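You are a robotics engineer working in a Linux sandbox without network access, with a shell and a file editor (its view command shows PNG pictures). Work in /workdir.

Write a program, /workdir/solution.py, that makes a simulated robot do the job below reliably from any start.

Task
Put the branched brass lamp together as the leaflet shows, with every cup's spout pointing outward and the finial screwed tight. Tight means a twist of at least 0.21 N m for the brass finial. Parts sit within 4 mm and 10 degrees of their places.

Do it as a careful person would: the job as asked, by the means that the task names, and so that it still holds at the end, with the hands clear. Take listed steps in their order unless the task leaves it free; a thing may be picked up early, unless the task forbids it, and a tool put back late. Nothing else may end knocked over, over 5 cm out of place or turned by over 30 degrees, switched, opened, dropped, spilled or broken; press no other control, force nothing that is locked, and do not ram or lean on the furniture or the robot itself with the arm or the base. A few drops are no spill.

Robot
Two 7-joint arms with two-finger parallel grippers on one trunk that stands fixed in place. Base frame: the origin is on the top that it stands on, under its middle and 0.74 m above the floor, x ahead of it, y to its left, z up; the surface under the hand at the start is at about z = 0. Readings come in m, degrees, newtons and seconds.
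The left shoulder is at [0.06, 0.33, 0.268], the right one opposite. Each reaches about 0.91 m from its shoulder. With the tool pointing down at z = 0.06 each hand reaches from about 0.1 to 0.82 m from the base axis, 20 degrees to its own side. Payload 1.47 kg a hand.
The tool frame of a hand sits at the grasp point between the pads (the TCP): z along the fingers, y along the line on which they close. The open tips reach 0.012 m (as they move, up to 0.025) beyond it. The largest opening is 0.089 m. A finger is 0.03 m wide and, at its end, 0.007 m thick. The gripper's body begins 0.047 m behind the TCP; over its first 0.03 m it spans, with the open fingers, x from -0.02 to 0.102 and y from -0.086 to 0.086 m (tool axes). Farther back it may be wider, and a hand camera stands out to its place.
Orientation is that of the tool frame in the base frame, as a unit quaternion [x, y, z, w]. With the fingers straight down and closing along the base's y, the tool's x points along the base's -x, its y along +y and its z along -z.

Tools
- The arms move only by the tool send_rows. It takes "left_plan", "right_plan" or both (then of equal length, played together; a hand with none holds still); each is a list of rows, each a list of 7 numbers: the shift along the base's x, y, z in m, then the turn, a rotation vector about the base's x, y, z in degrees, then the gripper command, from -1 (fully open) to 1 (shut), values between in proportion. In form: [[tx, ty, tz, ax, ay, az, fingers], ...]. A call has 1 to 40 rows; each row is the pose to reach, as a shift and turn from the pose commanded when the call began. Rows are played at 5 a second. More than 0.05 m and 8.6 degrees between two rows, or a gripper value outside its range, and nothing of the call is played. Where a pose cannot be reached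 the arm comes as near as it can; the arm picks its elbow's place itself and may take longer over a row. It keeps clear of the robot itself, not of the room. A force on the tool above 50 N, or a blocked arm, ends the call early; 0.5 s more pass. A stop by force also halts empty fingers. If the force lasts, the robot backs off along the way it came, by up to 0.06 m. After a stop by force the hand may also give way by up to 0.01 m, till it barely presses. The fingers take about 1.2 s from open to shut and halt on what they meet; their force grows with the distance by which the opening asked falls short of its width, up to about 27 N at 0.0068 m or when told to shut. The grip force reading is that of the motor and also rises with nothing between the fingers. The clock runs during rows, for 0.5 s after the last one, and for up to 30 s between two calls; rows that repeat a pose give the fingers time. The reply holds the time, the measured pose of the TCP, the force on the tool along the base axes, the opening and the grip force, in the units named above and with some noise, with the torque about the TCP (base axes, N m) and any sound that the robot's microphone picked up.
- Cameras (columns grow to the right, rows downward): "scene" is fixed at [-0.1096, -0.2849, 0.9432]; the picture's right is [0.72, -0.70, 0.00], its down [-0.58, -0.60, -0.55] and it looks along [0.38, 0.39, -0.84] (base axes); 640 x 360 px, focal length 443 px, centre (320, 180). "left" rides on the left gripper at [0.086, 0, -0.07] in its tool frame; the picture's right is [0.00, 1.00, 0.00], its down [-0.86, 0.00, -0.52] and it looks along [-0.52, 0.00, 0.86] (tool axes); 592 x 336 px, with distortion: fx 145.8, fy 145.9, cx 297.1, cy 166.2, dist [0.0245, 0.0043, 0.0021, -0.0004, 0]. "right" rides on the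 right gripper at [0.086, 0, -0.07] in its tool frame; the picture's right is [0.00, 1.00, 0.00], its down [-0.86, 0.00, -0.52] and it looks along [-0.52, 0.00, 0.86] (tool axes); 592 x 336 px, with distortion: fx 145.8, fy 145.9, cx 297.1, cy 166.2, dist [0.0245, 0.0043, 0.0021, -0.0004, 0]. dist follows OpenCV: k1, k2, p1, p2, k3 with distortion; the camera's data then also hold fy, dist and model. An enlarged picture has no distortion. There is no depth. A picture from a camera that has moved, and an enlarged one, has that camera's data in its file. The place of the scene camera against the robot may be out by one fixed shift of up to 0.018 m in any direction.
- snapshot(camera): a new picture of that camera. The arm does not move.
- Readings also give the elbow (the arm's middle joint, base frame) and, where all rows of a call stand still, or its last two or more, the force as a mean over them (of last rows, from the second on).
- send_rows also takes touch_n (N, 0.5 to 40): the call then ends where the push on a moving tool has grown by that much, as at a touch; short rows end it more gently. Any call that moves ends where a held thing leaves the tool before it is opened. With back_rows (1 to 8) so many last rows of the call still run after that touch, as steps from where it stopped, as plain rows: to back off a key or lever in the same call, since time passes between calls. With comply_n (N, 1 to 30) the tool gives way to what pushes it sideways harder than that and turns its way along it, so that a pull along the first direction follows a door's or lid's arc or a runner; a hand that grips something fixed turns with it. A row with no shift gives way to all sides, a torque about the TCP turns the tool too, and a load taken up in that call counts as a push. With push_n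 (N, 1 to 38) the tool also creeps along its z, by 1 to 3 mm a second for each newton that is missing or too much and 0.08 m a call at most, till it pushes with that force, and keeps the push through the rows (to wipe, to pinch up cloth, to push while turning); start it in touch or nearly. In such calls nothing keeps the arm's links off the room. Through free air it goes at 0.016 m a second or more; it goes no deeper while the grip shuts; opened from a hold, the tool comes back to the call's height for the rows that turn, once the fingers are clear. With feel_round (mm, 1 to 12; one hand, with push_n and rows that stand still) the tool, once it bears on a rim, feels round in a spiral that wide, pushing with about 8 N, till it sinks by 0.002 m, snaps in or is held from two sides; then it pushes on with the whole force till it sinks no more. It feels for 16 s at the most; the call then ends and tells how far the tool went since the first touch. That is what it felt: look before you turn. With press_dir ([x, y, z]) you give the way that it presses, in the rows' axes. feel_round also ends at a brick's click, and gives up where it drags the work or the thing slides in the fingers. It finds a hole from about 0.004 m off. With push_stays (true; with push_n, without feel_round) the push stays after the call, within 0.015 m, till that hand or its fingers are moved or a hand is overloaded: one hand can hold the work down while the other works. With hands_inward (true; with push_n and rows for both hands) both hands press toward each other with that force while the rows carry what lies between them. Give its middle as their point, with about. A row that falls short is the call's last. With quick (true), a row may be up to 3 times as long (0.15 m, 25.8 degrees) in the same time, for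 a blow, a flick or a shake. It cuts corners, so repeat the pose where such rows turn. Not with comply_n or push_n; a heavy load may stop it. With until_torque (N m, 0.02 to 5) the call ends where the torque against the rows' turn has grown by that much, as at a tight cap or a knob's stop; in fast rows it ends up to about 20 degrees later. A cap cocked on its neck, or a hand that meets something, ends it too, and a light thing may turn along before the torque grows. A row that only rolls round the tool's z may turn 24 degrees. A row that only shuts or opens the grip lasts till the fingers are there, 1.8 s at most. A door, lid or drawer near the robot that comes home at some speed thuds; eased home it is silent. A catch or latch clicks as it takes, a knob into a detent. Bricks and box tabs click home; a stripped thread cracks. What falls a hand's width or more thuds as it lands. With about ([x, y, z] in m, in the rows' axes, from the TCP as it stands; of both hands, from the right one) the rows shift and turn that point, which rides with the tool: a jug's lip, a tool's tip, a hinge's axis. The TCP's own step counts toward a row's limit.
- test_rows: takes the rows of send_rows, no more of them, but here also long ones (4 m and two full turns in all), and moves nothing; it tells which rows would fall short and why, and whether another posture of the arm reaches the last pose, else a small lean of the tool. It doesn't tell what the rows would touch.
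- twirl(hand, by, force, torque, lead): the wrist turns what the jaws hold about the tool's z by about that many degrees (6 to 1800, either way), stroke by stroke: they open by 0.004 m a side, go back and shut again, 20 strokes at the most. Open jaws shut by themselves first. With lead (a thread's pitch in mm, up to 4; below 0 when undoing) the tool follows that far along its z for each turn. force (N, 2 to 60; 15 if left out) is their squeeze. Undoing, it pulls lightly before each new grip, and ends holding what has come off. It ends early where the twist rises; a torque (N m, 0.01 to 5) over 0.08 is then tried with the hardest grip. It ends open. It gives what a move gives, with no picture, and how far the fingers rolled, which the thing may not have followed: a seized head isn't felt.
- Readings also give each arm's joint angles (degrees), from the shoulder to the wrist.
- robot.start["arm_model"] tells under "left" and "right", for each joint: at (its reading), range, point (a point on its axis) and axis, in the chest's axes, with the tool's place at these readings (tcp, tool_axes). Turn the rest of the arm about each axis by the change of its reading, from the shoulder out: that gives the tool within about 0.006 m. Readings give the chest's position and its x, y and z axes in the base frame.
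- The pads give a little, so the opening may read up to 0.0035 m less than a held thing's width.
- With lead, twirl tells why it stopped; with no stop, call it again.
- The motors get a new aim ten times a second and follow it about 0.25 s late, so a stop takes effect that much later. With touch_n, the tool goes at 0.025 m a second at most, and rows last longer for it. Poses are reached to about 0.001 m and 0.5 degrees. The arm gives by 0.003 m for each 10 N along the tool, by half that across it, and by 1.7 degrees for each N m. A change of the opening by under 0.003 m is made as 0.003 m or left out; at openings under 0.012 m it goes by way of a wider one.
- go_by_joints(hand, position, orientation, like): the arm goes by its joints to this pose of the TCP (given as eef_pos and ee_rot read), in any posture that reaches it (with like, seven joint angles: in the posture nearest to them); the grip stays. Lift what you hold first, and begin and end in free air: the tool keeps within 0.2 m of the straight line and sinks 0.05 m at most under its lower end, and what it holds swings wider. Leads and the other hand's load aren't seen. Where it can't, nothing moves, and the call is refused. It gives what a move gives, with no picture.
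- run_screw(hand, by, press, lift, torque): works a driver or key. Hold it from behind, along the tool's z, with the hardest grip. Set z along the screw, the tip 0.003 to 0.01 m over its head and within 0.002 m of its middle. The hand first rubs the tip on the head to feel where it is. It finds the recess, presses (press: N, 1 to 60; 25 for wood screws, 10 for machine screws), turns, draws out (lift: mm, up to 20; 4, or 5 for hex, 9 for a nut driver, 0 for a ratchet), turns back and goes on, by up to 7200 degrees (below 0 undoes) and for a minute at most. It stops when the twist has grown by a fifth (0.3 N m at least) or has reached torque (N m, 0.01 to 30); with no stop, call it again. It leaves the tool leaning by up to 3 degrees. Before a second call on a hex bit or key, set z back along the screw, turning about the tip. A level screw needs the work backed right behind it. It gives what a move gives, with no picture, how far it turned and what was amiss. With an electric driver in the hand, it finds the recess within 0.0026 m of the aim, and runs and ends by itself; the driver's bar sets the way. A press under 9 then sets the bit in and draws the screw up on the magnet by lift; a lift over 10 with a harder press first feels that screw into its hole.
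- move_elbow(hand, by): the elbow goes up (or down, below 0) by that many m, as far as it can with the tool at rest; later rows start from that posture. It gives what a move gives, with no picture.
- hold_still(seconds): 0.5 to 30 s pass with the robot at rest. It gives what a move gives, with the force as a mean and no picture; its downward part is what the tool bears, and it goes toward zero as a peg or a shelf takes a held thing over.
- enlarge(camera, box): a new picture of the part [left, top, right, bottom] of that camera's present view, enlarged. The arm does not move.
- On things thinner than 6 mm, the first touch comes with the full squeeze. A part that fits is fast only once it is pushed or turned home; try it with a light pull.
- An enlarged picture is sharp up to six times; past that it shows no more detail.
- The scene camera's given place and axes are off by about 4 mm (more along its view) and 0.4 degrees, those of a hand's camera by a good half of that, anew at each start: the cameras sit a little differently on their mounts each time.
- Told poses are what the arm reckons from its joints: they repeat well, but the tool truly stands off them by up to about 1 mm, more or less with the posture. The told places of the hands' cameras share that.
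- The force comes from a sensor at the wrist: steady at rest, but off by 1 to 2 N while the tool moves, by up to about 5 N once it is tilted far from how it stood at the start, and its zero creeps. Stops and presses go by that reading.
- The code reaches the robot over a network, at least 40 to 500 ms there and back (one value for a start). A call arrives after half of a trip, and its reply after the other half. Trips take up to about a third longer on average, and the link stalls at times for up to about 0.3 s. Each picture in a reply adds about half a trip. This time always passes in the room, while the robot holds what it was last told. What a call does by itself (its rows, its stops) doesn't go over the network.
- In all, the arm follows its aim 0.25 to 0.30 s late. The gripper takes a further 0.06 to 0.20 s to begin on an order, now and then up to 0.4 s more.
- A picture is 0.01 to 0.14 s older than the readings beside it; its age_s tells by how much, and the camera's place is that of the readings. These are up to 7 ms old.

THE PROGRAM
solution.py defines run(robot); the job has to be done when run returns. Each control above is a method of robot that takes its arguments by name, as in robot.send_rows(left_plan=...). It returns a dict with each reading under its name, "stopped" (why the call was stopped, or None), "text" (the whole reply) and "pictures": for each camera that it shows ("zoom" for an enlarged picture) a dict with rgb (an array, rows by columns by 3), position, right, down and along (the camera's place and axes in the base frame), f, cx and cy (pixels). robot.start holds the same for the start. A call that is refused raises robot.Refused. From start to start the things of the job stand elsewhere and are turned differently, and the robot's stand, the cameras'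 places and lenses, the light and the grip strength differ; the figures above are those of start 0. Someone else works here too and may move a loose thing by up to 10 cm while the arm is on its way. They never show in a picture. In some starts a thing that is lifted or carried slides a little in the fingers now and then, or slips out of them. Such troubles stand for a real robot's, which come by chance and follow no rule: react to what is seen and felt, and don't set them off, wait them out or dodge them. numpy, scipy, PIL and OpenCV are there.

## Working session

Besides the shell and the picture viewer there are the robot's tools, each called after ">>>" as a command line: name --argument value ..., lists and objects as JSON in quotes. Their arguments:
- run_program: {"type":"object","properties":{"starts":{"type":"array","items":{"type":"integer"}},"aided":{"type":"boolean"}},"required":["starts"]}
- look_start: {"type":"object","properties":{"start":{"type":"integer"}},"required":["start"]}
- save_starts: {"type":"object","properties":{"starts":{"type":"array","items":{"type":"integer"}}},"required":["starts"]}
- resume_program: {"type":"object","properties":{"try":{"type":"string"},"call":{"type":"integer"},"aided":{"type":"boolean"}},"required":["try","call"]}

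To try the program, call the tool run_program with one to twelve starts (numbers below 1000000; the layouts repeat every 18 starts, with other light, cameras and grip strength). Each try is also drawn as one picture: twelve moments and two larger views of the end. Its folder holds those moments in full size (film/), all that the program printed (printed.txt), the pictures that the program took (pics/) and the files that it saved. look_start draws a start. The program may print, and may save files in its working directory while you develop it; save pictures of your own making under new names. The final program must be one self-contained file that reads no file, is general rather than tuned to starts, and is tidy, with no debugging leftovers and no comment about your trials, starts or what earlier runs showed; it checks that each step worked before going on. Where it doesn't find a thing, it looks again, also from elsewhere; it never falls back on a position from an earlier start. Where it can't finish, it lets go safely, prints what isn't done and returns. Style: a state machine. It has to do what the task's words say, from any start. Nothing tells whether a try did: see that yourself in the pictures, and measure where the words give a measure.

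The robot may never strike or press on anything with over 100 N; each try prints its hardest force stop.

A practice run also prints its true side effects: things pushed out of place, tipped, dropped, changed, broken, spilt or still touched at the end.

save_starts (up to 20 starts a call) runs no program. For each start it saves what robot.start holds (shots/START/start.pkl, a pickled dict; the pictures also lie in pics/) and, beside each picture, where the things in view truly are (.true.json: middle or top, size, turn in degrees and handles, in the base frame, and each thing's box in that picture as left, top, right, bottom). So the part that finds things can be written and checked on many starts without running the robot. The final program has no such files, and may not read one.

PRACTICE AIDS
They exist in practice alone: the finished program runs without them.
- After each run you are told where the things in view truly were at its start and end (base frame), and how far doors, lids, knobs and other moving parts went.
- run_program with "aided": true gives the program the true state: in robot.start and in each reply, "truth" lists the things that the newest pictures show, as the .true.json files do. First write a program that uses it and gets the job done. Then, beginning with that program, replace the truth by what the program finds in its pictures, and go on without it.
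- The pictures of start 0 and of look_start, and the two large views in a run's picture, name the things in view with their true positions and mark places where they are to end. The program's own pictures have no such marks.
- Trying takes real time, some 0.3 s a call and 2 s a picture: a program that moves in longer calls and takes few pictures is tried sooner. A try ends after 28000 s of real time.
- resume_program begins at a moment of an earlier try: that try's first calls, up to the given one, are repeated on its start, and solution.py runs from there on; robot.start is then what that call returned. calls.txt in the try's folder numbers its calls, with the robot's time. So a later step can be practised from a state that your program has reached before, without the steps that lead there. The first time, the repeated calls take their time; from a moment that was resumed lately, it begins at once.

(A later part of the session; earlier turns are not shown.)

>>> run_program --starts '[7]' --aided true

```text
start 7: the program ran to its end; ended at 3 s after 3 calls; force stops 0; side effects: none; picture: runs/002_start7/film.png
truly, at the start (base frame, m): brass lamp foot middle [0.357, 0.094, 0.118], turned -85.0 degrees; thick brass stem middle [0.435, 0.27, 0.029], turned -90.0 degrees; brass hub middle [0.438, 0.365, 0.014], turned -90.0 degrees; slim brass stem middle [0.438, 0.455, 0.034], turned -90.0 degrees; wide brass ring middle [0.33, 0.262, 0.011], turned -90.0 degrees; brass oil dish middle [0.398, -0.115, 0.016], turned -81.0 degrees; small brass bead middle [0.431, -0.216, 0.012], turned -81.0 degrees; lamp arm middle [0.267, -0.284, 0.034], turned -81.0 degrees; oil cup middle [0.246, -0.185, 0.02], turned 9.0 degrees; lamp arm middle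 [0.316, -0.276, 0.034], turned -81.0 degrees; oil cup middle [0.234, -0.113, 0.02], turned 9.0 degrees; lamp arm middle [0.52, -0.221, 0.009], turned -100.0 degrees; oil cup middle [0.306, -0.14, 0.02], turned 9.0 degrees; lamp arm middle [0.267, 0.471, 0.035], turned -93.0 degrees; oil cup middle [0.26, 0.335, 0.02], turned 0.0 degrees; lamp arm middle [0.176, 0.451, 0.018], turned -131.0 degrees
truly, at the end (base frame, m): brass lamp foot middle [0.357, 0.094, 0.118], turned -85.0 degrees; thick brass stem middle [0.435, 0.27, 0.029], turned -90.0 degrees; brass hub middle [0.438, 0.365, 0.014], turned -90.0 degrees; slim brass stem middle [0.438, 0.455, 0.034], turned -90.0 degrees; wide brass ring middle [0.33, 0.262, 0.011], turned -90.0 degrees; brass oil dish middle [0.398, -0.115, 0.016], turned -81.0 degrees; small brass bead middle [0.431, -0.216, 0.012], turned -81.0 degrees; lamp arm middle [0.267, -0.284, 0.034], turned -81.0 degrees; oil cup middle [0.246, -0.185, 0.02], turned 9.0 degrees; lamp arm middle [0.316, -0.276, 0.034], turned -81.0 degrees; oil cup middle [0.234, -0.113, 0.02], turned 9.0 degrees; lamp arm middle [0.52, -0.221, 0.009], turned -100.0 degrees; oil cup middle [0.306, -0.14, 0.02], turned 9.0 degrees; lamp arm middle [0.267, 0.471, 0.035], turned -93.0 degrees; oil cup middle [0.26, 0.335, 0.02], turned 0.0 degrees; lamp arm middle [0.176, 0.451, 0.018], turned -131.0 degrees
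7,  0.3326]), 'right': array([-0.8329, -0.5534,  0.    ]), 'down': array([-0.1295,  0.1948, -0.9723]), 'along': array([ 0.538 , -0.8098, -0.2339]), 'f': 989.1, 'cx': 420.0, 'cy': 240.0, 'age_s': 0.111, 'rgb': (360, 640, 3)}
[{"name": "brass lamp foot", "centre": [0.357, 0.094, 0.118], "size": [0.148, 0.148, 0.236], "yaw": -85.0, "tilt": 0, "foot_top_z": [0.0, 0.236]}, {"name": "thick brass stem", "centre": [0.435, 0.27, 0.029], "size": [0.042, 0.04, 0.05], "yaw": -90.0, "tilt": 0, "foot_top_z": [0.004, 0.054]}, {"name": "brass hub", "centre": [0.438, 0.365, 0.014], "size": [0.058, 0.058, 0.02], "yaw": -90.0, "tilt": 0, "foot_top_z": [0.004, 0.024]}, {"name": "slim brass stem", "centre": [0.438, 0.455, 0.034], "size": [0.032, 0.03, 0.06], "yaw": -90.0, "tilt": 0, "foot_top_z": [0.004, 0.064]}, {"name": "wide brass ring", "centre": [0.33, 0.262, 0.011], "size": [0.042, 0.04, 0.014], "yaw": -90.0, "tilt": 0, "foot_top_z": [0.004, 0.018]}, {"name": "brass oil dish", "centre": [0.398, -0.115, 0.016], "size": [0.1, 0.105, 0.024], "yaw": -81.0, "tilt": 0, "foot_top_z": [0.004, 0.028]}, {"name": "small brass bead", "centre": [0.431, -0.216, 0.012], "size": [0.029, 0.028, 0.016], "yaw": -81.0, "tilt": 0, "foot_top_z": [0.004, 0.02]}, {"name": "lamp arm", "centre": [0.267, -0.284, 0.034], "size": [0.092, 0.024, 0.046], "yaw": -81.0, "tilt": 0, "foot_top_z": [0.011, 0.057]}, {"name": "oil cup", "centre": [0.246, -0.185, 0.02], "size": [0.05, 0.042, 0.032], "yaw": 9.0, "tilt": 0, "foot_top_z": [0.004, 0.036]}, {"name": "lamp arm", "centre": [0.316, -0.276, 0.034], "size": [0.092, 0.024, 0.046], "yaw": -81.0, "tilt": 0, "foot_top_z": [0.011, 0.057]}, {"name": "oil cup", "centre": [0.234, -0.113, 0.02], "size": [0.05, 0.042, 0.032], "yaw": 9.0, "tilt": 0, "foot_top_z": [0.004, 0.036]},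 {"name": "lamp arm", "centre": [0.52, -0.221, 0.009], "size": [0.092, 0.024, 0.046], "yaw": -100.0, "tilt": 90, "foot_top_z": [-0.007, 0.025]}, {"name": "oil cup", "centre": [0.306, -0.14, 0.02], "size": [0.05, 0.042, 0.032], "yaw": 9.0, "tilt": 0, "foot_top_z": [0.004, 0.036]}, {"name": "lamp arm", "centre": [0.267, 0.471, 0.035], "size": [0.092, 0.024, 0.046], "yaw": -93.0, "tilt": 2, "foot_top_z": [0.01, 0.059]}, {"name": "oil cup", "centre": [0.26, 0.335, 0.02], "size": [0.05, 0.042, 0.032], "yaw": 0.0, "tilt": 0, "foot_top_z": [0.004, 0.036]}, {"name": "lamp arm", "centre": [0.176, 0.451, 0.018], "size": [0.092, 0.024, 0.046], "yaw": -131.0, "tilt": 7, "foot_top_z": [-0.01, 0.047]}]
```

```bash
cd /workdir; ls -R runs/002_start7; cut -c1-900 runs/002_start7/printed.txt; cat runs/002_start7/calls.txt | cut -c1-300
```

```text
runs/002_start7:
calls.txt
film
film.png
pics
printed.txt
solution.py

runs/002_start7/film:
00_0s.png
01_0s.png
02_0s.png
03_2s.png
04_2s.png
05_2s.png
06_2s.png
07_2s.png
08_2s.png
09_3s.png
10_3s.png
11_3s.png

runs/002_start7/pics:
000_left.json
000_left.png
000_right.json
000_right.png
000_scene.json
000_scene.png
002_scene.json
002_scene.png
003_zoom.json
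003_zoom.png
['stopped', 'text', 'time', 'left_eef_pos', 'left_ee_rot', 'left_ft_force', 'left_moment', 'left_width', 'left_grip_force', 'left_joint angles', 'left_elbow', 'right_eef_pos', 'right_ee_rot', 'right_ft_force', 'right_moment', 'right_width', 'right_grip_force', 'right_joint angles', 'right_elbow', 'chest position', 'chest axes', 'truth', 'pictures', 'arm_model']
[{"name": "brass lamp foot", "centre": [0.357, 0.094, 0.118], "size": [0.148, 0.148, 0.236], "yaw": -85.0, "tilt": 0, "foot_top_z": [0.0, 0.236]}, {"name": "thick brass stem", "centre": [0.435, 0.27, 0.029], "size": [0.042, 0.04, 0.05], "yaw": -90.0, "tilt": 0, "foot_top_z": [0.004, 0.054]}, {"name": "brass hub", "centre": [0.438, 0.365, 0.014], "size": [0.058, 0.058, 0.02], "yaw": -90.0, "tilt": 0, "foot_top_z": [0.004, 0.024]}, {"name": "slim brass stem", "centre": [0.438, 0.455, 0.034], "size": [0.032, 0.03, 0.06], "yaw": -90.0, "tilt": 0, "foot_top_z": [0.004, 0.064]}, {"name": "wide brass ring", "centre": [0.33, 0.262, 0.011], "size": [0.042, 0.04, 0.014], "yaw": -90.0, "tilt": 0, "foot_top_z": [0.004, 0.018]}, {"name": "brass oil dish", "centre": [0.398, -0.115, 0.016], "size": [0.1, 0.105, 0.024], "yaw": -81.0, "tilt": 0, "foot_top_z": [0.004, 0.028]}, {"name": "small brass bead",
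['Refused', 'start']
time: 2.2
left_eef_pos: [0.3835, 0.5071, 0.4035]
left_ee_rot: [0.0, 1.0, -0.002, 0.0]
left_ft_force: [-0.2, -0.4, -0.1]
left_moment: [0.07, -0.03, 0.0]
left_width: 0.0888
left_grip_force: 0.1
left_joint angles: [71.8, -58.9, -48.3, 102.6, -45.3, 116.2, -162.4]
left_elbow: [0.0251, 0.563, 0.4502]
right_eef_pos: [0.3892, -0.2939, 0.3593]
right_ee_rot: [0.001, 1.0, 0.001, -0.002]
right_ft_force: [-0.3, 0.2, -0.5]
right_moment: [-0.03, -0.03, 0.0]
right_width: 0.0888
right_grip_force: 0.0
right_joint angles: [25.8, -29.1, -14.4, 121.6, -6.8, 86.9, -166.4]
right_elbow: [-0.0229, -0.3841, 0.5489]
left joints allow a turn about the tool's z of: [30.0, -360.0]
right joints allow a turn about the tool's z of: [360.0, -10.0]
chest position: [-0.0, 0.0001, 0.2679]
chest axes: [[1.0, 0.0, 0.0], [0.0, 1.0, 0.0], [0.0, 0.0, 1.0]]
['stopped', 'text', 'time', 'left_eef_pos', 'left_ee_rot', 'left_ft_force', 'left_moment', 'left_width', 'left_grip_force', 'left_joint angles', 'left_elbow', 'right_eef_pos', 'right_ee_rot', 'right_ft_force', 'right_moment', 'right_width', 'right_grip_force', 'right_joint angles', 'right_elbow', "left joints allow a turn about the tool's z of", "right joints allow a turn about the tool's z of", 'chest position', 'chest axes', 'truth', 'pictures'] []
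taken
['stopped', 'text', 'taken', 'truth', 'pictures'] ['scene']
2.00 times; it has an f, cx and cy of its own
['stopped', 'text', '2.00 times; it has an f, cx and cy of its own', 'truth', 'pictures'] {'position': array([-0.0876,  0.9817,  0.3326]), 'right': array([-0.8329, -0.5534,  0.    ]), 'down': array([-0.1295,  0.1948, -0.9723]), 'along': array([ 0.538 , -0.8098, -0.2339]), 'f': 989.1, 'cx': 420.0, 'cy': 240.0, 'age_s': 0.111, 'rgb': (360, 640, 3)}
[{"name": "brass lamp foot", "centre": [0.357, 0.094, 0.118], "size": [0.148, 0.148, 0.236], "yaw": -85.0, "tilt": 0, "foot_top_z": [0.0, 0.236]}, {"name": "thick brass stem", "centre": [0.435, 0.27, 0.029], "size": [0.042, 0.04, 0.05], "yaw": -90.0, "tilt": 0, "foot_top_z": [0.004, 0.054]}, {"name": "brass hub", "centre": [0.438, 0.365, 0.014], "size": [0.058, 0.058, 0.02], "yaw": -90.0, "tilt": 0, "foot_top_z": [0.004, 0.024]}, {"name": "slim brass stem", "centre": [0.438, 0.455, 0.034], "size": [0.032, 0.03, 0.06], "yaw": -90.0, "tilt": 0, "foot_top_z": [0.004, 0.064]}, {"name": "wide brass ring", "centre": [0.33, 0.262, 0.011], "size": [0.042, 0.04, 0.014], "yaw": -90.0, "tilt": 0, "foot_top_z": [0.004, 0.018]}, {"name": "brass oil dish", "centre": [0.398, -0.115, 0.016], "size": [0.1, 0.105, 0.024], "yaw": -81.0, "tilt": 0, "foot_top_z": [0.004, 0.028]}, {"name": "small brass bead",
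1 2.2 s send_rows
2 2.3 s snapshot
3 2.5 s enlarge
```

View /workdir/runs/002_start7/film.png

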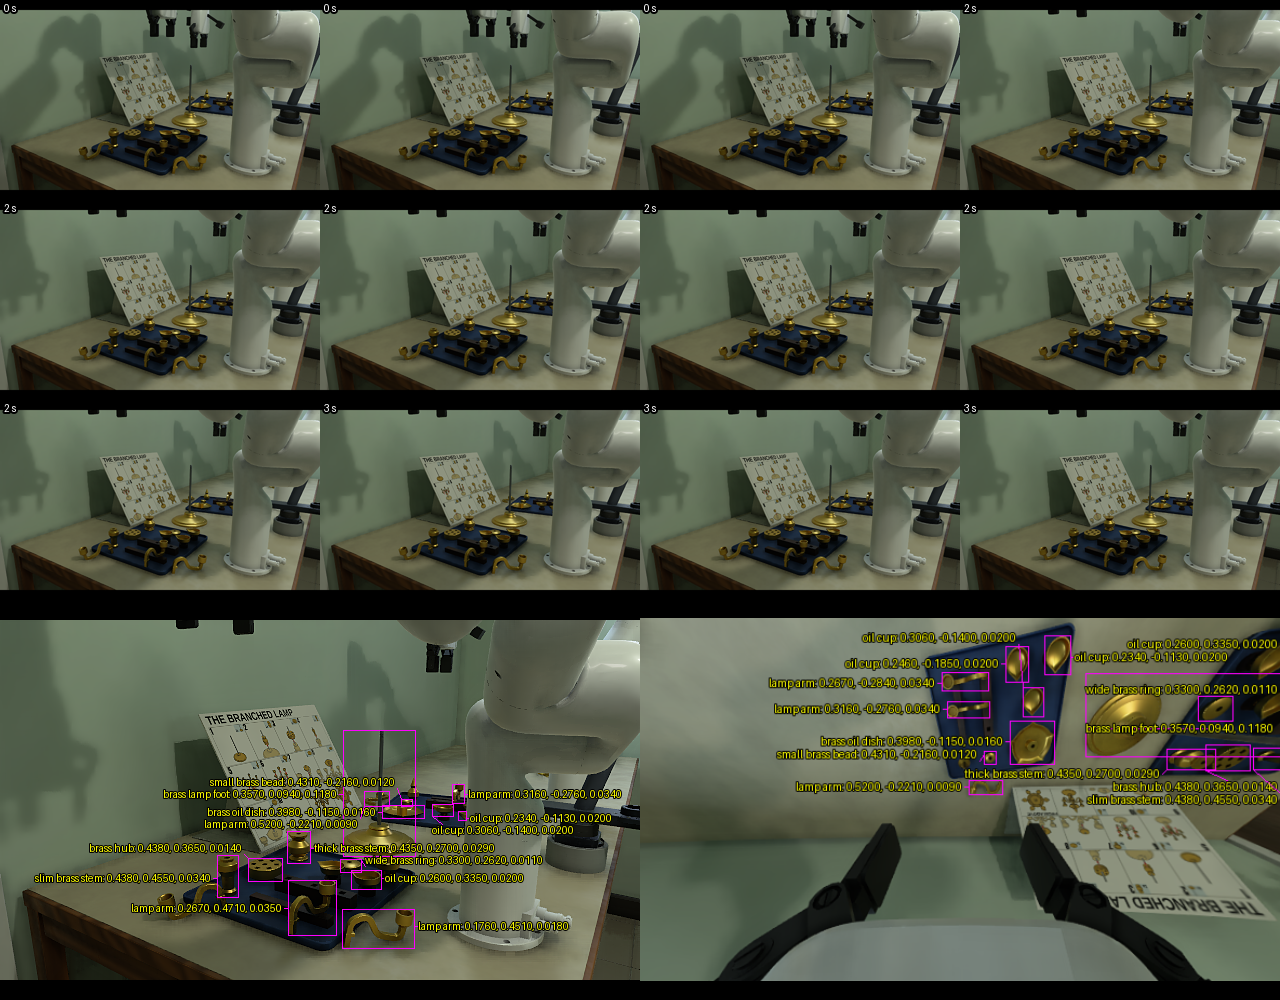

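```bash
cd /workdir; cat > solution.py <<'E'
import numpy as np, json, cv2
def run(robot):
    n=8
    r=robot.send_rows(left_plan=[[0,0.25*(i+1)/n,0.05*(i+1)/n,0,0,0,-1] for i in range(n)], right_plan=[[0,-0.25*(i+1)/n,0.05*(i+1)/n,0,0,0,-1] for i in range(n)])
    r=robot.snapshot(camera='scene')
    for (x,y) in [(230,0),(315,0),(230,42),(315,42),(230,82),(315,82)]:
        r=robot.enlarge(camera='scene',box=[x,y,x+106,y+59])
    for (x,y) in [(140,140),(140,200),(190,140),(190,200),(365,120),(420,120),(365,180),(420,180),(280,130),(280,160)]:
        r=robot.enlarge(camera='scene',box=[x,y,x+106,y+59])
E
```

```text
(no output)
```

>>> run_program --starts '[4]'

```text
start 4: the program ran to its end; ended at 12 s after 18 calls; force stops 0; side effects: none; picture: runs/003_start4/film.png
truly, at the start (base frame, m): brass lamp foot middle [0.309, 0.018, 0.118], turned -90.0 degrees; thick brass stem middle [0.366, 0.202, 0.029], turned -96.0 degrees; brass hub middle [0.38, 0.296, 0.014], turned -96.0 degrees; slim brass stem middle [0.39, 0.385, 0.034], turned -96.0 degrees; wide brass ring middle [0.261, 0.206, 0.011], turned -96.0 degrees; brass oil dish middle [0.36, -0.173, 0.016], turned -93.0 degrees; small brass bead middle [0.371, -0.279, 0.012], turned -93.0 degrees; lamp arm middle [0.175, -0.307, 0.032], turned -67.0 degrees; oil cup middle [0.196, -0.209, 0.02], turned -3.0 degrees; lamp arm middle [0.246, -0.314, 0.034], turned -93.0 degrees; oil cup middle [0.2, -0.136, 0.02], turned -3.0 degrees; lamp arm middle [0.431, -0.415, 0.018], turned 14.0 degrees; oil cup middle [0.265, -0.178, 0.02], turned -3.0 degrees; lamp arm middle [0.216, 0.387, 0.034], turned 84.0 degrees; oil cup middle [0.2, 0.286, 0.02], turned -6.0 degrees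; lamp arm middle [0.361, 0.401, 0.013], turned 63.0 degrees
truly, at the end (base frame, m): brass lamp foot middle [0.309, 0.018, 0.118], turned -90.0 degrees; thick brass stem middle [0.366, 0.202, 0.029], turned -96.0 degrees; brass hub middle [0.38, 0.296, 0.014], turned -96.0 degrees; slim brass stem middle [0.39, 0.385, 0.034], turned -96.0 degrees; wide brass ring middle [0.261, 0.206, 0.011], turned -96.0 degrees; brass oil dish middle [0.36, -0.173, 0.016], turned -93.0 degrees; small brass bead middle [0.371, -0.279, 0.012], turned -93.0 degrees; lamp arm middle [0.175, -0.307, 0.032], turned -67.0 degrees; oil cup middle [0.196, -0.209, 0.02], turned -3.0 degrees; lamp arm middle [0.246, -0.314, 0.034], turned -93.0 degrees; oil cup middle [0.2, -0.136, 0.02], turned -3.0 degrees; lamp arm middle [0.431, -0.415, 0.018], turned 14.0 degrees; oil cup middle [0.265, -0.178, 0.02], turned -3.0 degrees; lamp arm middle [0.216, 0.387, 0.034], turned 84.0 degrees; oil cup middle [0.2, 0.286, 0.02], turned -6.0 degrees; lamp arm middle [0.361, 0.401, 0.013], turned 63.0 degrees
```

```bash
cd /workdir; cat > mont.py <<'E'
import cv2,numpy as np,sys
def mont(files,out,cols=2,scale=1):
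    ims=[cv2.imread(f) if isinstance(f,str) else f for f in files]
    h=max(i.shape[0] for i in ims); w=max(i.shape[1] for i in ims)
    ims=[cv2.copyMakeBorder(i,0,h-i.shape[0],0,w-i.shape[1],cv2.BORDER_CONSTANT) for i in ims]
    while len(ims)%cols: ims.append(np.zeros_like(ims[0]))
    m=np.vstack([np.hstack(ims[i:i+cols]) for i in range(0,len(ims),cols)])
    if scale!=1: m=cv2.resize(m,None,fx=scale,fy=scale,interpolation=cv2.INTER_AREA if scale<1 else cv2.INTER_CUBIC)
    cv2.imwrite(out,m)
if __name__=='__main__':
    mont(sys.argv[4:],sys.argv[1],int(sys.argv[2]),float(sys.argv[3]))
E
ls runs/003_start4/pics; python3 mont.py m0.png 2 1.3 runs/003_start4/pics/00[3-8]_zoom.png;  python3 mont.py m1.png 3 1 runs/003_start4/pics/009_zoom.png runs/003_start4/pics/01*_zoom.png
```

```text
000_left.json
000_left.png
000_right.json
000_right.png
000_scene.json
000_scene.png
002_scene.json
002_scene.png
003_zoom.json
003_zoom.png
004_zoom.json
004_zoom.png
005_zoom.json
005_zoom.png
006_zoom.json
006_zoom.png
007_zoom.json
007_zoom.png
008_zoom.json
008_zoom.png
009_zoom.json
009_zoom.png
010_zoom.json
010_zoom.png
011_zoom.json
011_zoom.png
013_zoom.json
013_zoom.png
014_zoom.json
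014_zoom.png
015_zoom.json
015_zoom.png
016_zoom.json
016_zoom.png
017_zoom.json
017_zoom.png
018_zoom.json
018_zoom.png
019_zoom.json
019_zoom.png
```

View /workdir/m0.png

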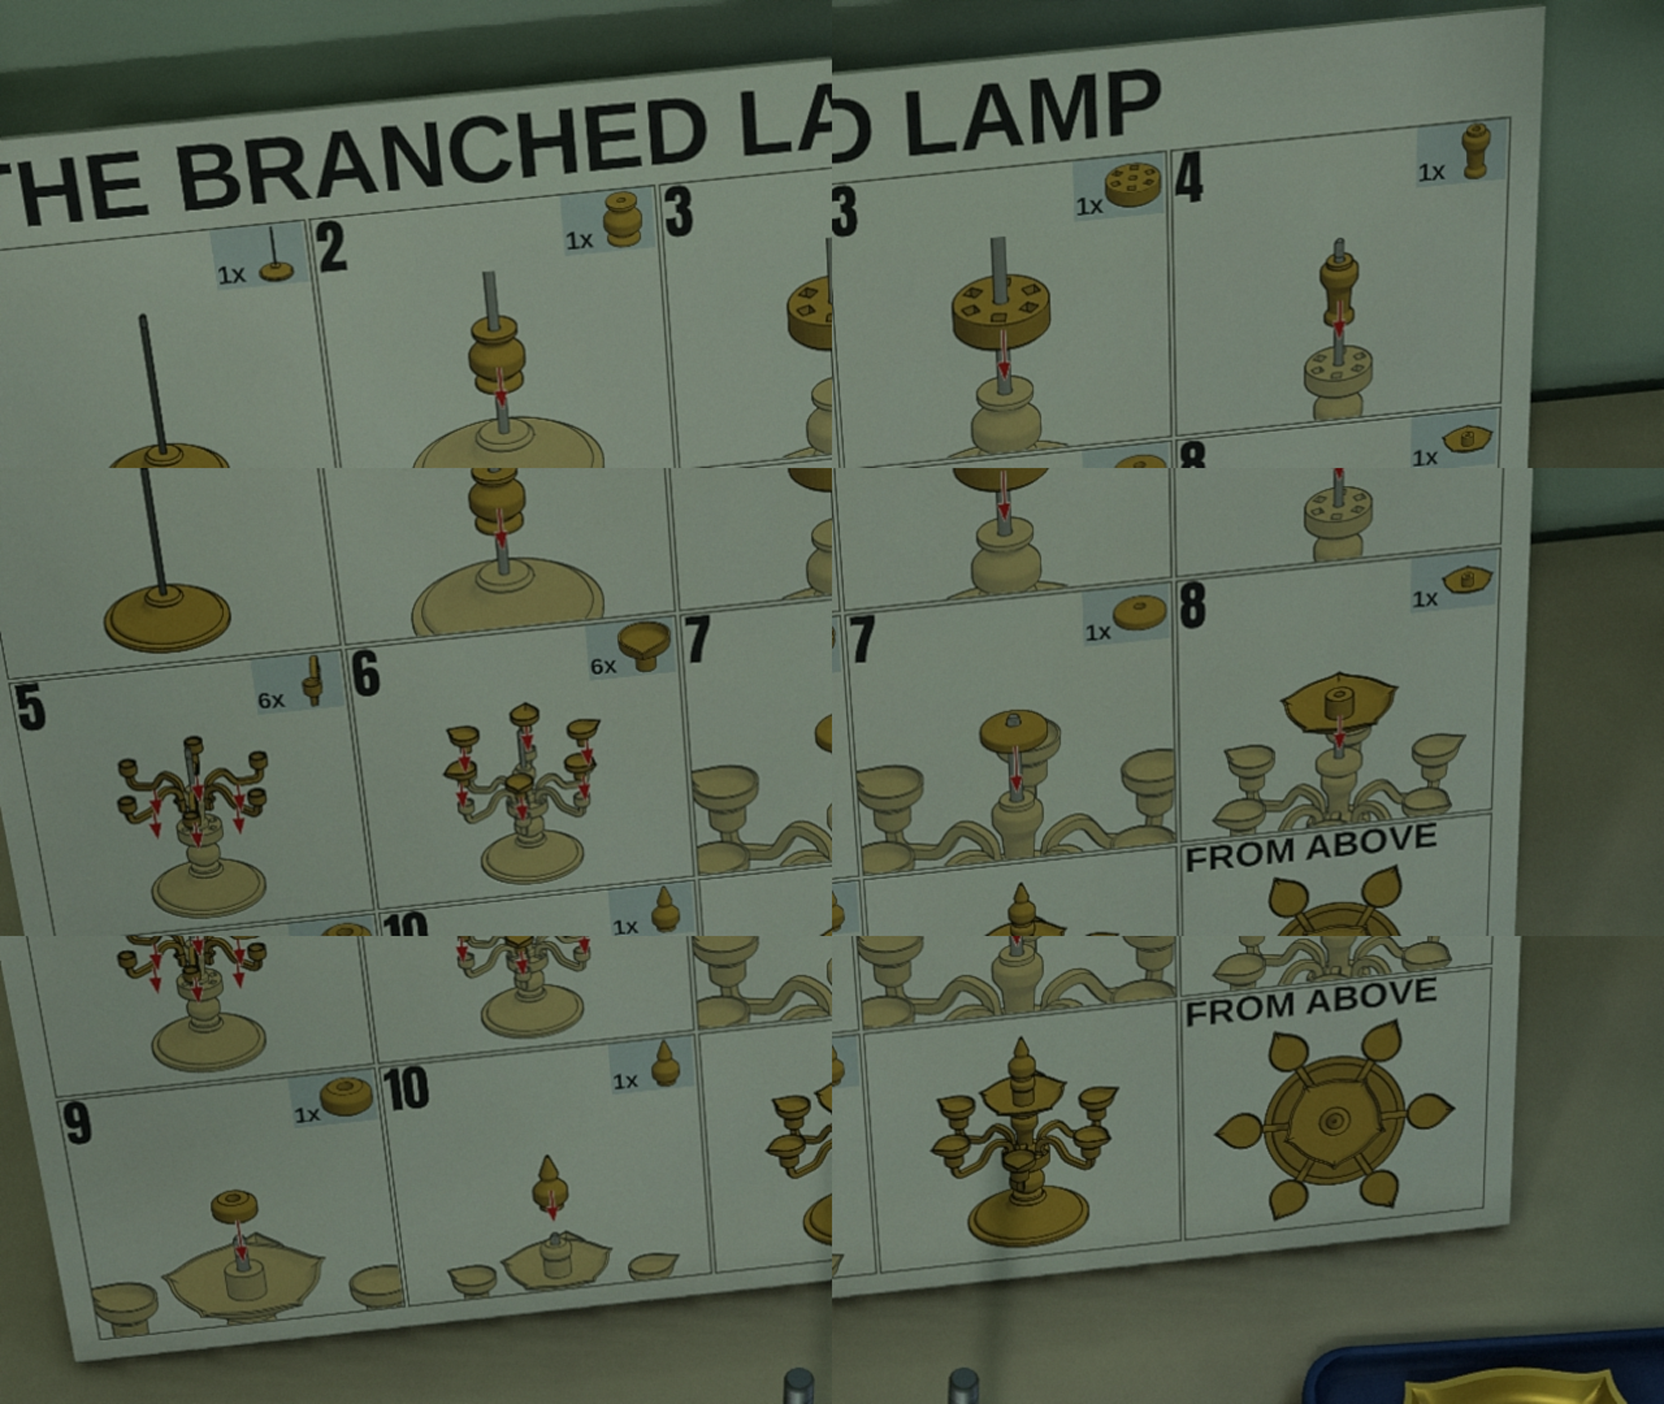

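View /workdir/m1.png

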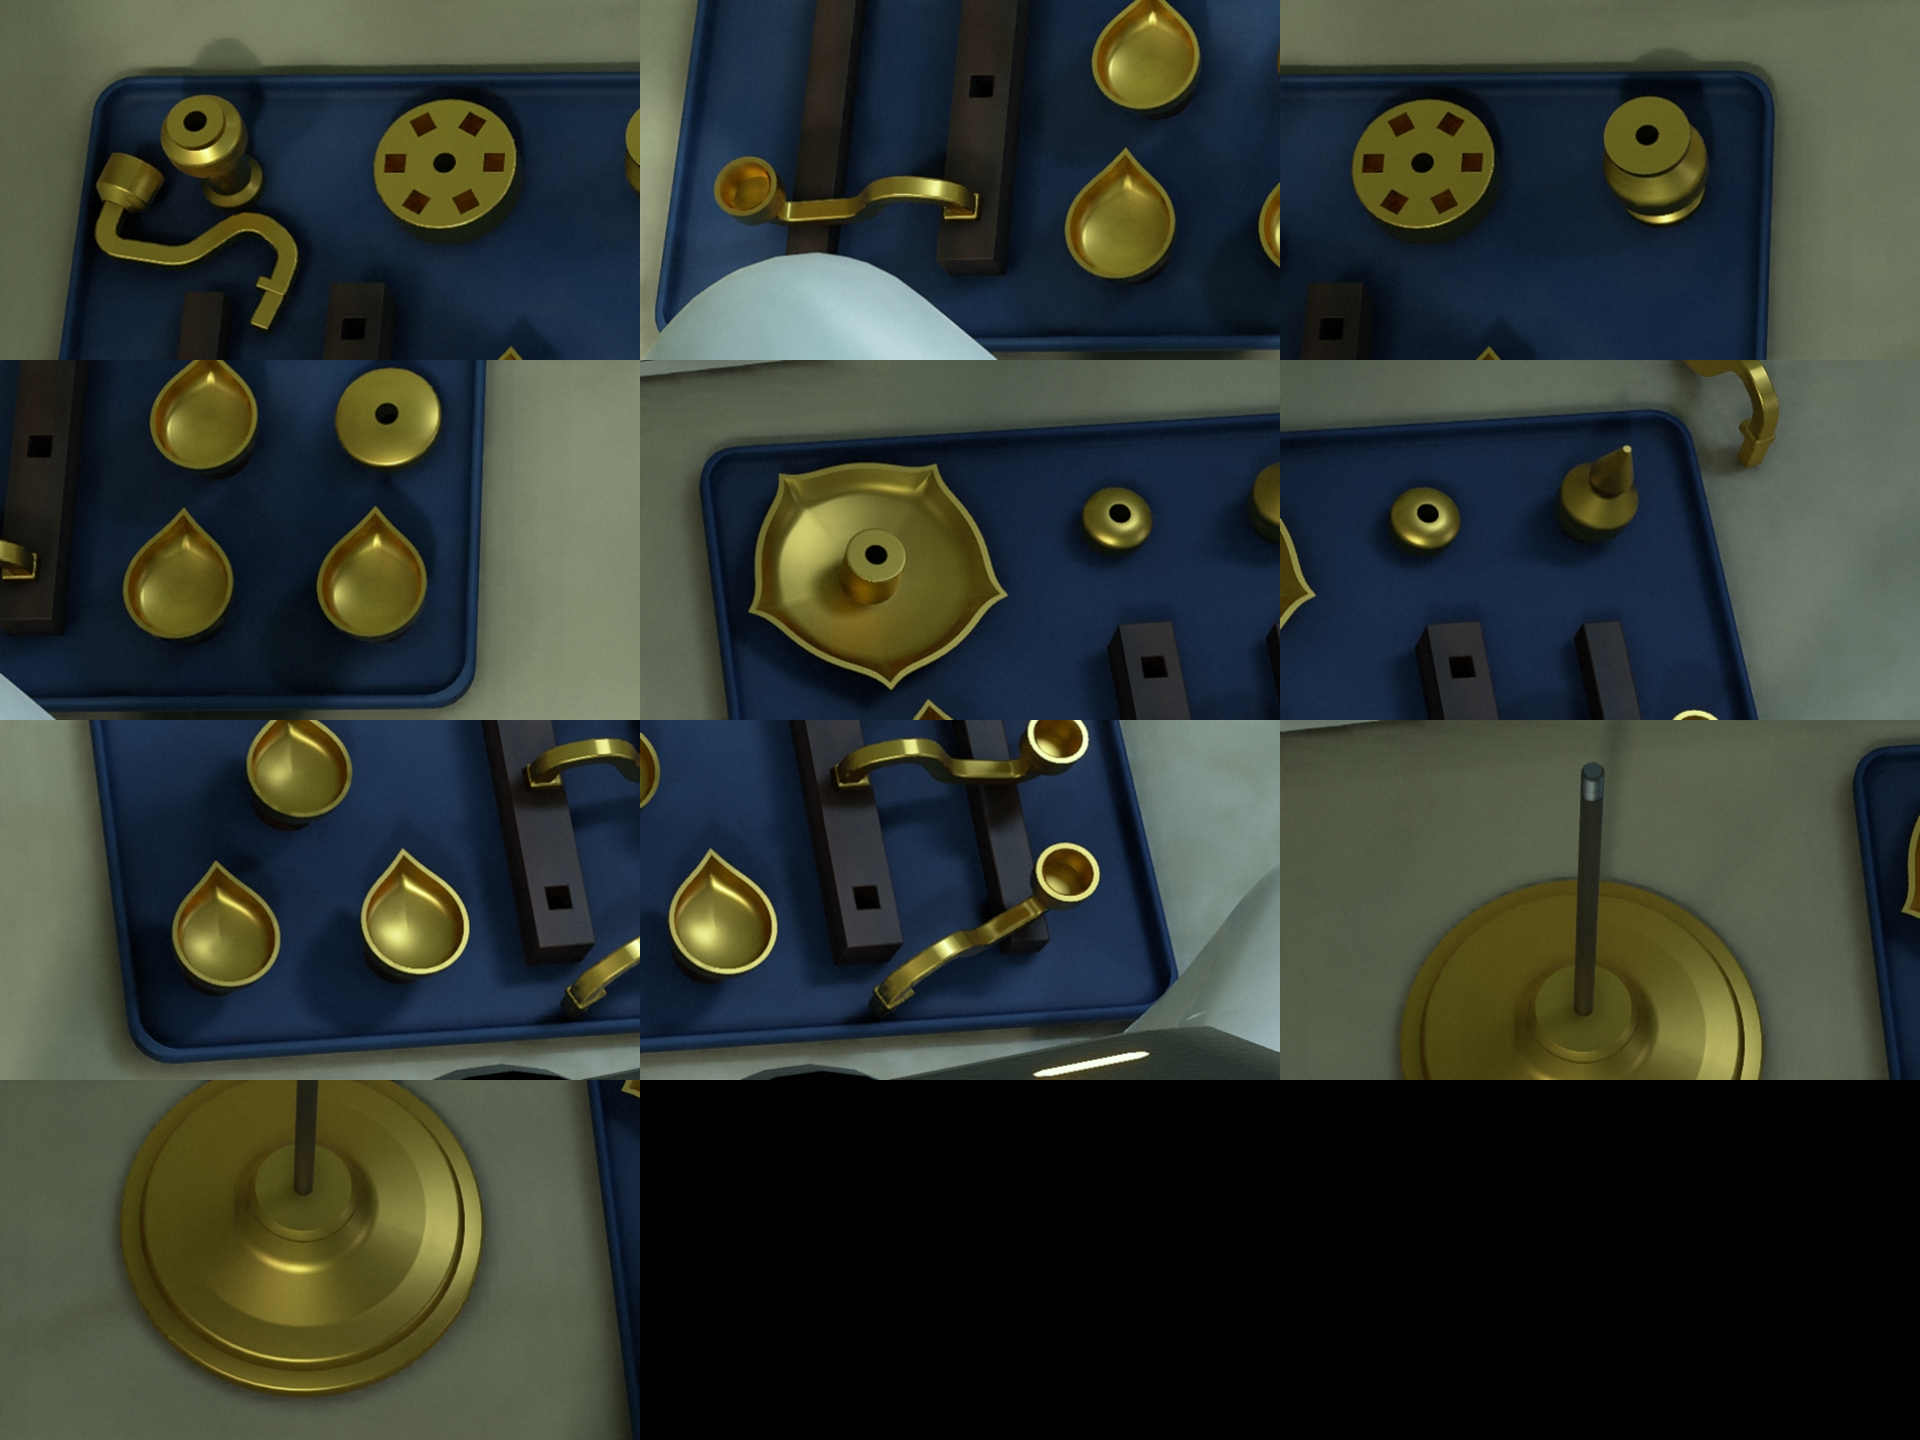

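```bash
mkdir -p /workdir/exp /workdir/src; cd /workdir; cat > exp/lib0.py <<'E'
import numpy as np, json, cv2, pickle, time
from scipy.spatial.transform import Rotation as Rot
np.set_printoptions(precision=4,suppress=True,linewidth=200)
def Rz(a): return Rot.from_euler('z',a,degrees=True).as_matrix()
def Ry(a): return Rot.from_euler('y',a,degrees=True).as_matrix()
def Rx(a): return Rot.from_euler('x',a,degrees=True).as_matrix()
def tool(az,tilt=0,roll=0):
    # az: direction of camera side; tilt>0: body leans to camera side (camera goes down)
    return Rz(az)@Rx(roll)@Ry(tilt)@np.diag([1.,-1,-1])
CAM=np.array([0.086,0,-0.07])
class Bot:
    def __init__(s,robot):
        s.robot=robot; s.r=dict(robot.start); s.g={'left':-1.,'right':-1.}; s.log=[]
    def upd(s,r):
        s.r.update(r); return r
    def pose(s,h): return np.array(s.r[h+'_eef_pos']),Rot.from_quat(s.r[h+'_ee_rot']).as_matrix()
    def send(s,h,rows,**k):
        return s.upd(s.robot.send_rows(**{h+'_plan':[[float(x) for x in r] for r in rows]},**k))
    def move(s,h,p=None,R=None,g=None,step=0.04,spin=0,**k):
        p0,R0=s.pose(h)
        p=p0 if p is None else np.array(p,float); R=R0 if R is None else R
        if g is not None: s.g[h]=g
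        rv=Rot.from_matrix(Rz(-spin)@R@R0.T).as_rotvec()
        n=int(max(1,np.ceil(np.linalg.norm(p-p0)/step),np.ceil((np.degrees(np.linalg.norm(rv))+abs(spin))/8.2)))
        poses=[(p0+(p-p0)*t,Rz(spin*t)@Rot.from_rotvec(rv*t).as_matrix()@R0) for t in np.arange(1,n+1)/n]
        pa,Ra=p0,R0
        for i in range(0,n,40):
            ch=poses[i:i+40]
            r=s.send(h,[[*(q-pa),*Rot.from_matrix(Q@Ra.T).as_rotvec(degrees=True),s.g[h]] for q,Q in ch],**k)
            pa,Ra=ch[-1]
            if r['stopped']: print('stopped:',r['stopped']); break
        p1,R1=s.pose(h)
        e=np.linalg.norm(p1-p); a=np.degrees(Rot.from_matrix(R1@R.T).magnitude())
        if e>0.002 or a>1: print('  short',h,(p1-p),round(a,1),s.r[h+'_joint angles'])
        return r
    def goto(s,h,p,R,like=None):
        k={} if like is None else {'like':like}
        return s.upd(s.robot.go_by_joints(hand=h,position=[float(x) for x in p],orientation=[float(x) for x in Rot.from_matrix(R).as_quat()],**k))
    def grip(s,h,g,n=1):
        s.g[h]=g; return s.send(h,[[0,0,0,0,0,0,g]]*n)
    def width(s,h,w): return s.grip(h,1-2*w/0.089)
    def zoom(s,h,pt,z=6,tag=''):
        if h=='scene':
            c=s.robot.start['pictures']['scene'] if 'scene' in s.robot.start['pictures'] else s.scene
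            d=np.array(pt)-c['position']; W,H=640,360
            u=c['cx']+c['f']*d@c['right']/(d@c['along']); v=c['cy']+c['f']*d@c['down']/(d@c['along'])
        else:
            p,R=s.pose(h); d=R.T@(np.array(pt)-p)-CAM; W,H=592,336
            zz=d@[-.518,0,.855]; u=297+146*d[1]/zz; v=166+146*(d@[-.855,0,-.518])/zz
        w,hh=W/z,H/z
        u=np.clip(u,w/2,W-w/2); v=np.clip(v,hh/2,H-hh/2)
        r=s.robot.enlarge(camera=h,box=[float(u-w/2),float(v-hh/2),float(u+w/2),float(v+hh/2)])
        pic=r['pictures']['zoom']
        s.log.append(dict(pic=pic,hand=h,tag=tag,pose=s.pose(h) if h!='scene' else None,r={k:v for k,v in s.r.items() if k not in('pictures','arm_model')},truth=r.get('truth')))
        return pic
    def snap(s,h,tag=''):
        r=s.robot.snapshot(camera=h); pic=r['pictures'][h]
        if h=='scene': s.scene=pic
        s.log.append(dict(pic=pic,hand=h,tag=tag,pose=s.pose(h) if h!='scene' else None,r={k:v for k,v in s.r.items() if k not in('pictures','arm_model')},truth=r.get('truth')))
        return pic
    def save(s): pickle.dump(s.log,open('log.pkl','wb'))
    def cam_at(s,h,cpos,az,tilt=0,**k):
        R=tool(az,tilt); return s.move(h,np.array(cpos)-R@CAM,R,**k)
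    def say(s,h,t=''):
        r=s.r; print(t,'t',r['time'],r[h+'_eef_pos'],'F',r[h+'_ft_force'],'M',r[h+'_moment'],'w',r[h+'_width'],r[h+'_grip_force'],r['stopped'])
def truth(r,name): return [t for t in r['truth'] if name in t['name']]
E
cat > exp/e1.py <<'E'
def run(robot):
    t0=time.time()
    b=Bot(robot)
    # gripper geometry from the side with the scene camera
    b.move('right',[0.36,-0.25,0.33],tool(180))
    b.move('left',[0.30,0.62,0.25],tool(180))
    b.move('left',[0.30,0.62,0.12],tool(180+33.6),step=0.03)
    p,R=b.pose('left'); b.say('left')
    b.snap('scene')
    b.zoom('scene',p+[0,0,0.06],2,'side open')
    b.zoom('left',p,2,'own open')
    b.move('left',None,tool(180+33.6+90))
    for w in (0.089,0.06,0.04,0.024,0.008,0):
        b.width('left',w); b.say('left',w)
        b.zoom('scene',p+[0,0,0.03],3,'front %g'%w)
        b.zoom('left',p,2,'own %g'%w)
    b.move('left',None,tool(180+33.6))
    b.zoom('scene',p+[0,0,0.03],3,'side shut')
    print(b.r['text'])
    b.save(); print('real',time.time()-t0)
E
cat exp/lib0.py exp/e1.py > solution.py
```

```text
(no output)
```

>>> run_program --starts '[7]' --aided true

```text
start 7: the program ran to its end; ended at 25 s after 27 calls; force stops 0; side effects: none; picture: runs/004_start7/film.png
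truly, at the start (base frame, m): brass lamp foot middle [0.357, 0.094, 0.118], turned -85.0 degrees; thick brass stem middle [0.435, 0.27, 0.029], turned -90.0 degrees; brass hub middle [0.438, 0.365, 0.014], turned -90.0 degrees; slim brass stem middle [0.438, 0.455, 0.034], turned -90.0 degrees; wide brass ring middle [0.33, 0.262, 0.011], turned -90.0 degrees; brass oil dish middle [0.398, -0.115, 0.016], turned -81.0 degrees; small brass bead middle [0.431, -0.216, 0.012], turned -81.0 degrees; lamp arm middle [0.267, -0.284, 0.034], turned -81.0 degrees; oil cup middle [0.246, -0.185, 0.02], turned 9.0 degrees; lamp arm middle [0.316, -0.276, 0.034], turned -81.0 degrees; oil cup middle [0.234, -0.113, 0.02], turned 9.0 degrees; lamp arm middle [0.52, -0.221, 0.009], turned -100.0 degrees; oil cup middle [0.306, -0.14, 0.02], turned 9.0 degrees; lamp arm middle [0.267, 0.471, 0.035], turned -93.0 degrees; oil cup middle [0.26, 0.335, 0.02], turned 0.0 degrees; lamp arm middle [0.176, 0.451, 0.018], turned -131.0 degrees
truly, at the end (base frame, m): brass lamp foot middle [0.357, 0.094, 0.118], turned -85.0 degrees; thick brass stem middle [0.435, 0.27, 0.029], turned -90.0 degrees; brass hub middle [0.438, 0.365, 0.014], turned -90.0 degrees; slim brass stem middle [0.438, 0.455, 0.034], turned -90.0 degrees; wide brass ring middle [0.33, 0.262, 0.011], turned -90.0 degrees; brass oil dish middle [0.398, -0.115, 0.016], turned -81.0 degrees; small brass bead middle [0.431, -0.216, 0.012], turned -81.0 degrees; lamp arm middle [0.267, -0.284, 0.034], turned -81.0 degrees; oil cup middle [0.246, -0.185, 0.02], turned 9.0 degrees; lamp arm middle [0.316, -0.276, 0.034], turned -81.0 degrees; oil cup middle [0.234, -0.113, 0.02], turned 9.0 degrees; lamp arm middle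 [0.52, -0.221, 0.009], turned -100.0 degrees; oil cup middle [0.306, -0.14, 0.02], turned 9.0 degrees; lamp arm middle [0.267, 0.471, 0.035], turned -93.0 degrees; oil cup middle [0.26, 0.335, 0.02], turned 0.0 degrees; lamp arm middle [0.176, 0.451, 0.018], turned -131.0 degrees
 t 8.5 [0.299, 0.6207, 0.1201] F [0.0, -0.1, 0.0] M [0.01, 0.01, 0.0] w 0.0888 0.0 None
0.089 t 12.9 [0.2994, 0.6206, 0.12] F [-0.2, -0.2, -0.1] M [0.03, -0.03, 0.01] w 0.0888 0.0 None
0.06 t 14.7 [0.2993, 0.6205, 0.12] F [-0.4, 0.0, 0.0] M [-0.01, -0.05, 0.0] w 0.06 0.0 None
0.04 t 16.3 [0.2993, 0.6205, 0.12] F [-0.4, -0.2, -0.3] M [0.02, -0.05, 0.01] w 0.04 0.0 None
0.024 t 17.9 [0.2993, 0.6205, 0.1199] F [-0.3, -0.1, -0.1] M [0.02, -0.03, 0.01] w 0.024 0.1 None
0.008 t 19.5 [0.2993, 0.6205, 0.1199] F [-0.6, 0.0, -0.1] M [-0.01, -0.09, 0.0] w 0.008 0.1 None
0 t 20.9 [0.2993, 0.6205, 0.1198] F [-0.4, -0.1, -0.3] M [0.01, -0.05, 0.01] w 0.0 22.7 None
time: 24.3
left_eef_pos: [0.2989, 0.6208, 0.1203]
left_ee_rot: [-0.287, 0.958, -0.001, -0.001]
left_ft_force: [0.0, 0.1, -0.2]
left_moment: [-0.02, 0.01, 0.0]
left_width: 0.0
left_grip_force: 22.1
left_joint angles: [44.3, -88.9, -73.3, 137.7, -76.7, 100.4, -143.2]
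left_elbow: [-0.114, 0.57, 0.2891]
right_eef_pos: [0.3604, -0.2499, 0.33]
right_ee_rot: [0.001, 1.0, 0.0, -0.001]
right_ft_force: [-0.1, 0.1, 0.0]
right_moment: [-0.03, -0.01, 0.0]
right_width: 0.0888
right_grip_force: 0.0
right_joint angles: [28.2, -33.3, -9.7, 129.8, -5.3, 83.2, -159.2]
right_elbow: [-0.0388, -0.3932, 0.5411]
left joints allow a turn about the tool's z of: [30.0, -360.0]
chest position: [-0.0, 0.0001, 0.2679]
chest axes: [[1.0, 0.0, 0.0], [0.0, 1.0, 0.0], [0.0, 0.0, 1.0]]
real 14.09004020690918
```

```bash
cd /workdir; ls runs/004_start7 runs/004_start7/pics | grep -v json | tr '\n' ' '; python3 - <<'E'
import pickle,cv2
from mont import mont
L=pickle.load(open('runs/004_start7/log.pkl','rb'))
for i,l in enumerate(L): print(i,l['tag'],l['pic']['rgb'].shape,l['pic']['f'],l['pic']['cx'],l['pic']['cy'])
mont([L[i]['pic']['rgb'][:,:,::-1].copy() for i in (1,15,3,9,13,2,10,12,14)],'m0.png',3)
E
```

```text
runs/004_start7: calls.txt film film.png log.pkl pics printed.txt solution.py  runs/004_start7/pics: 000_left.png 000_right.png 000_scene.png 005_scene.png 006_zoom.png 007_zoom.png 010_zoom.png 011_zoom.png 014_zoom.png 015_zoom.png 017_zoom.png 018_zoom.png 020_zoom.png 021_zoom.png 023_zoom.png 024_zoom.png 027_zoom.png 028_zoom.png 030_zoom.png 0  (360, 640, 3) 494.5 320.0 180.0
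1 side open (360, 640, 3) 989.1 545.6 128.6
2 own open (335, 592, 3) 297.2 295.7 65.3
3 front 0.089 (360, 640, 3) 1483.2 653.8 24.0
4 own 0.089 (335, 592, 3) 297.4 295.0 64.5
5 front 0.06 (360, 640, 3) 1483.2 653.8 24.0
6 own 0.06 (335, 592, 3) 297.4 295.4 64.5
7 front 0.04 (360, 640, 3) 1483.2 653.8 24.0
8 own 0.04 (335, 592, 3) 297.4 295.4 64.5
9 front 0.024 (360, 640, 3) 1483.2 653.8 24.0
10 own 0.024 (335, 592, 3) 297.2 295.4 64.2
11 front 0.008 (360, 640, 3) 1483.2 653.8 24.0
12 own 0.008 (335, 592, 3) 297.2 295.4 64.2
13 front 0 (360, 640, 3) 1483.2 653.8 24.0
14 own 0 (335, 592, 3) 297.4 295.4 63.8
15 side shut (360, 640, 3) 1483.2 653.8 24.0
```

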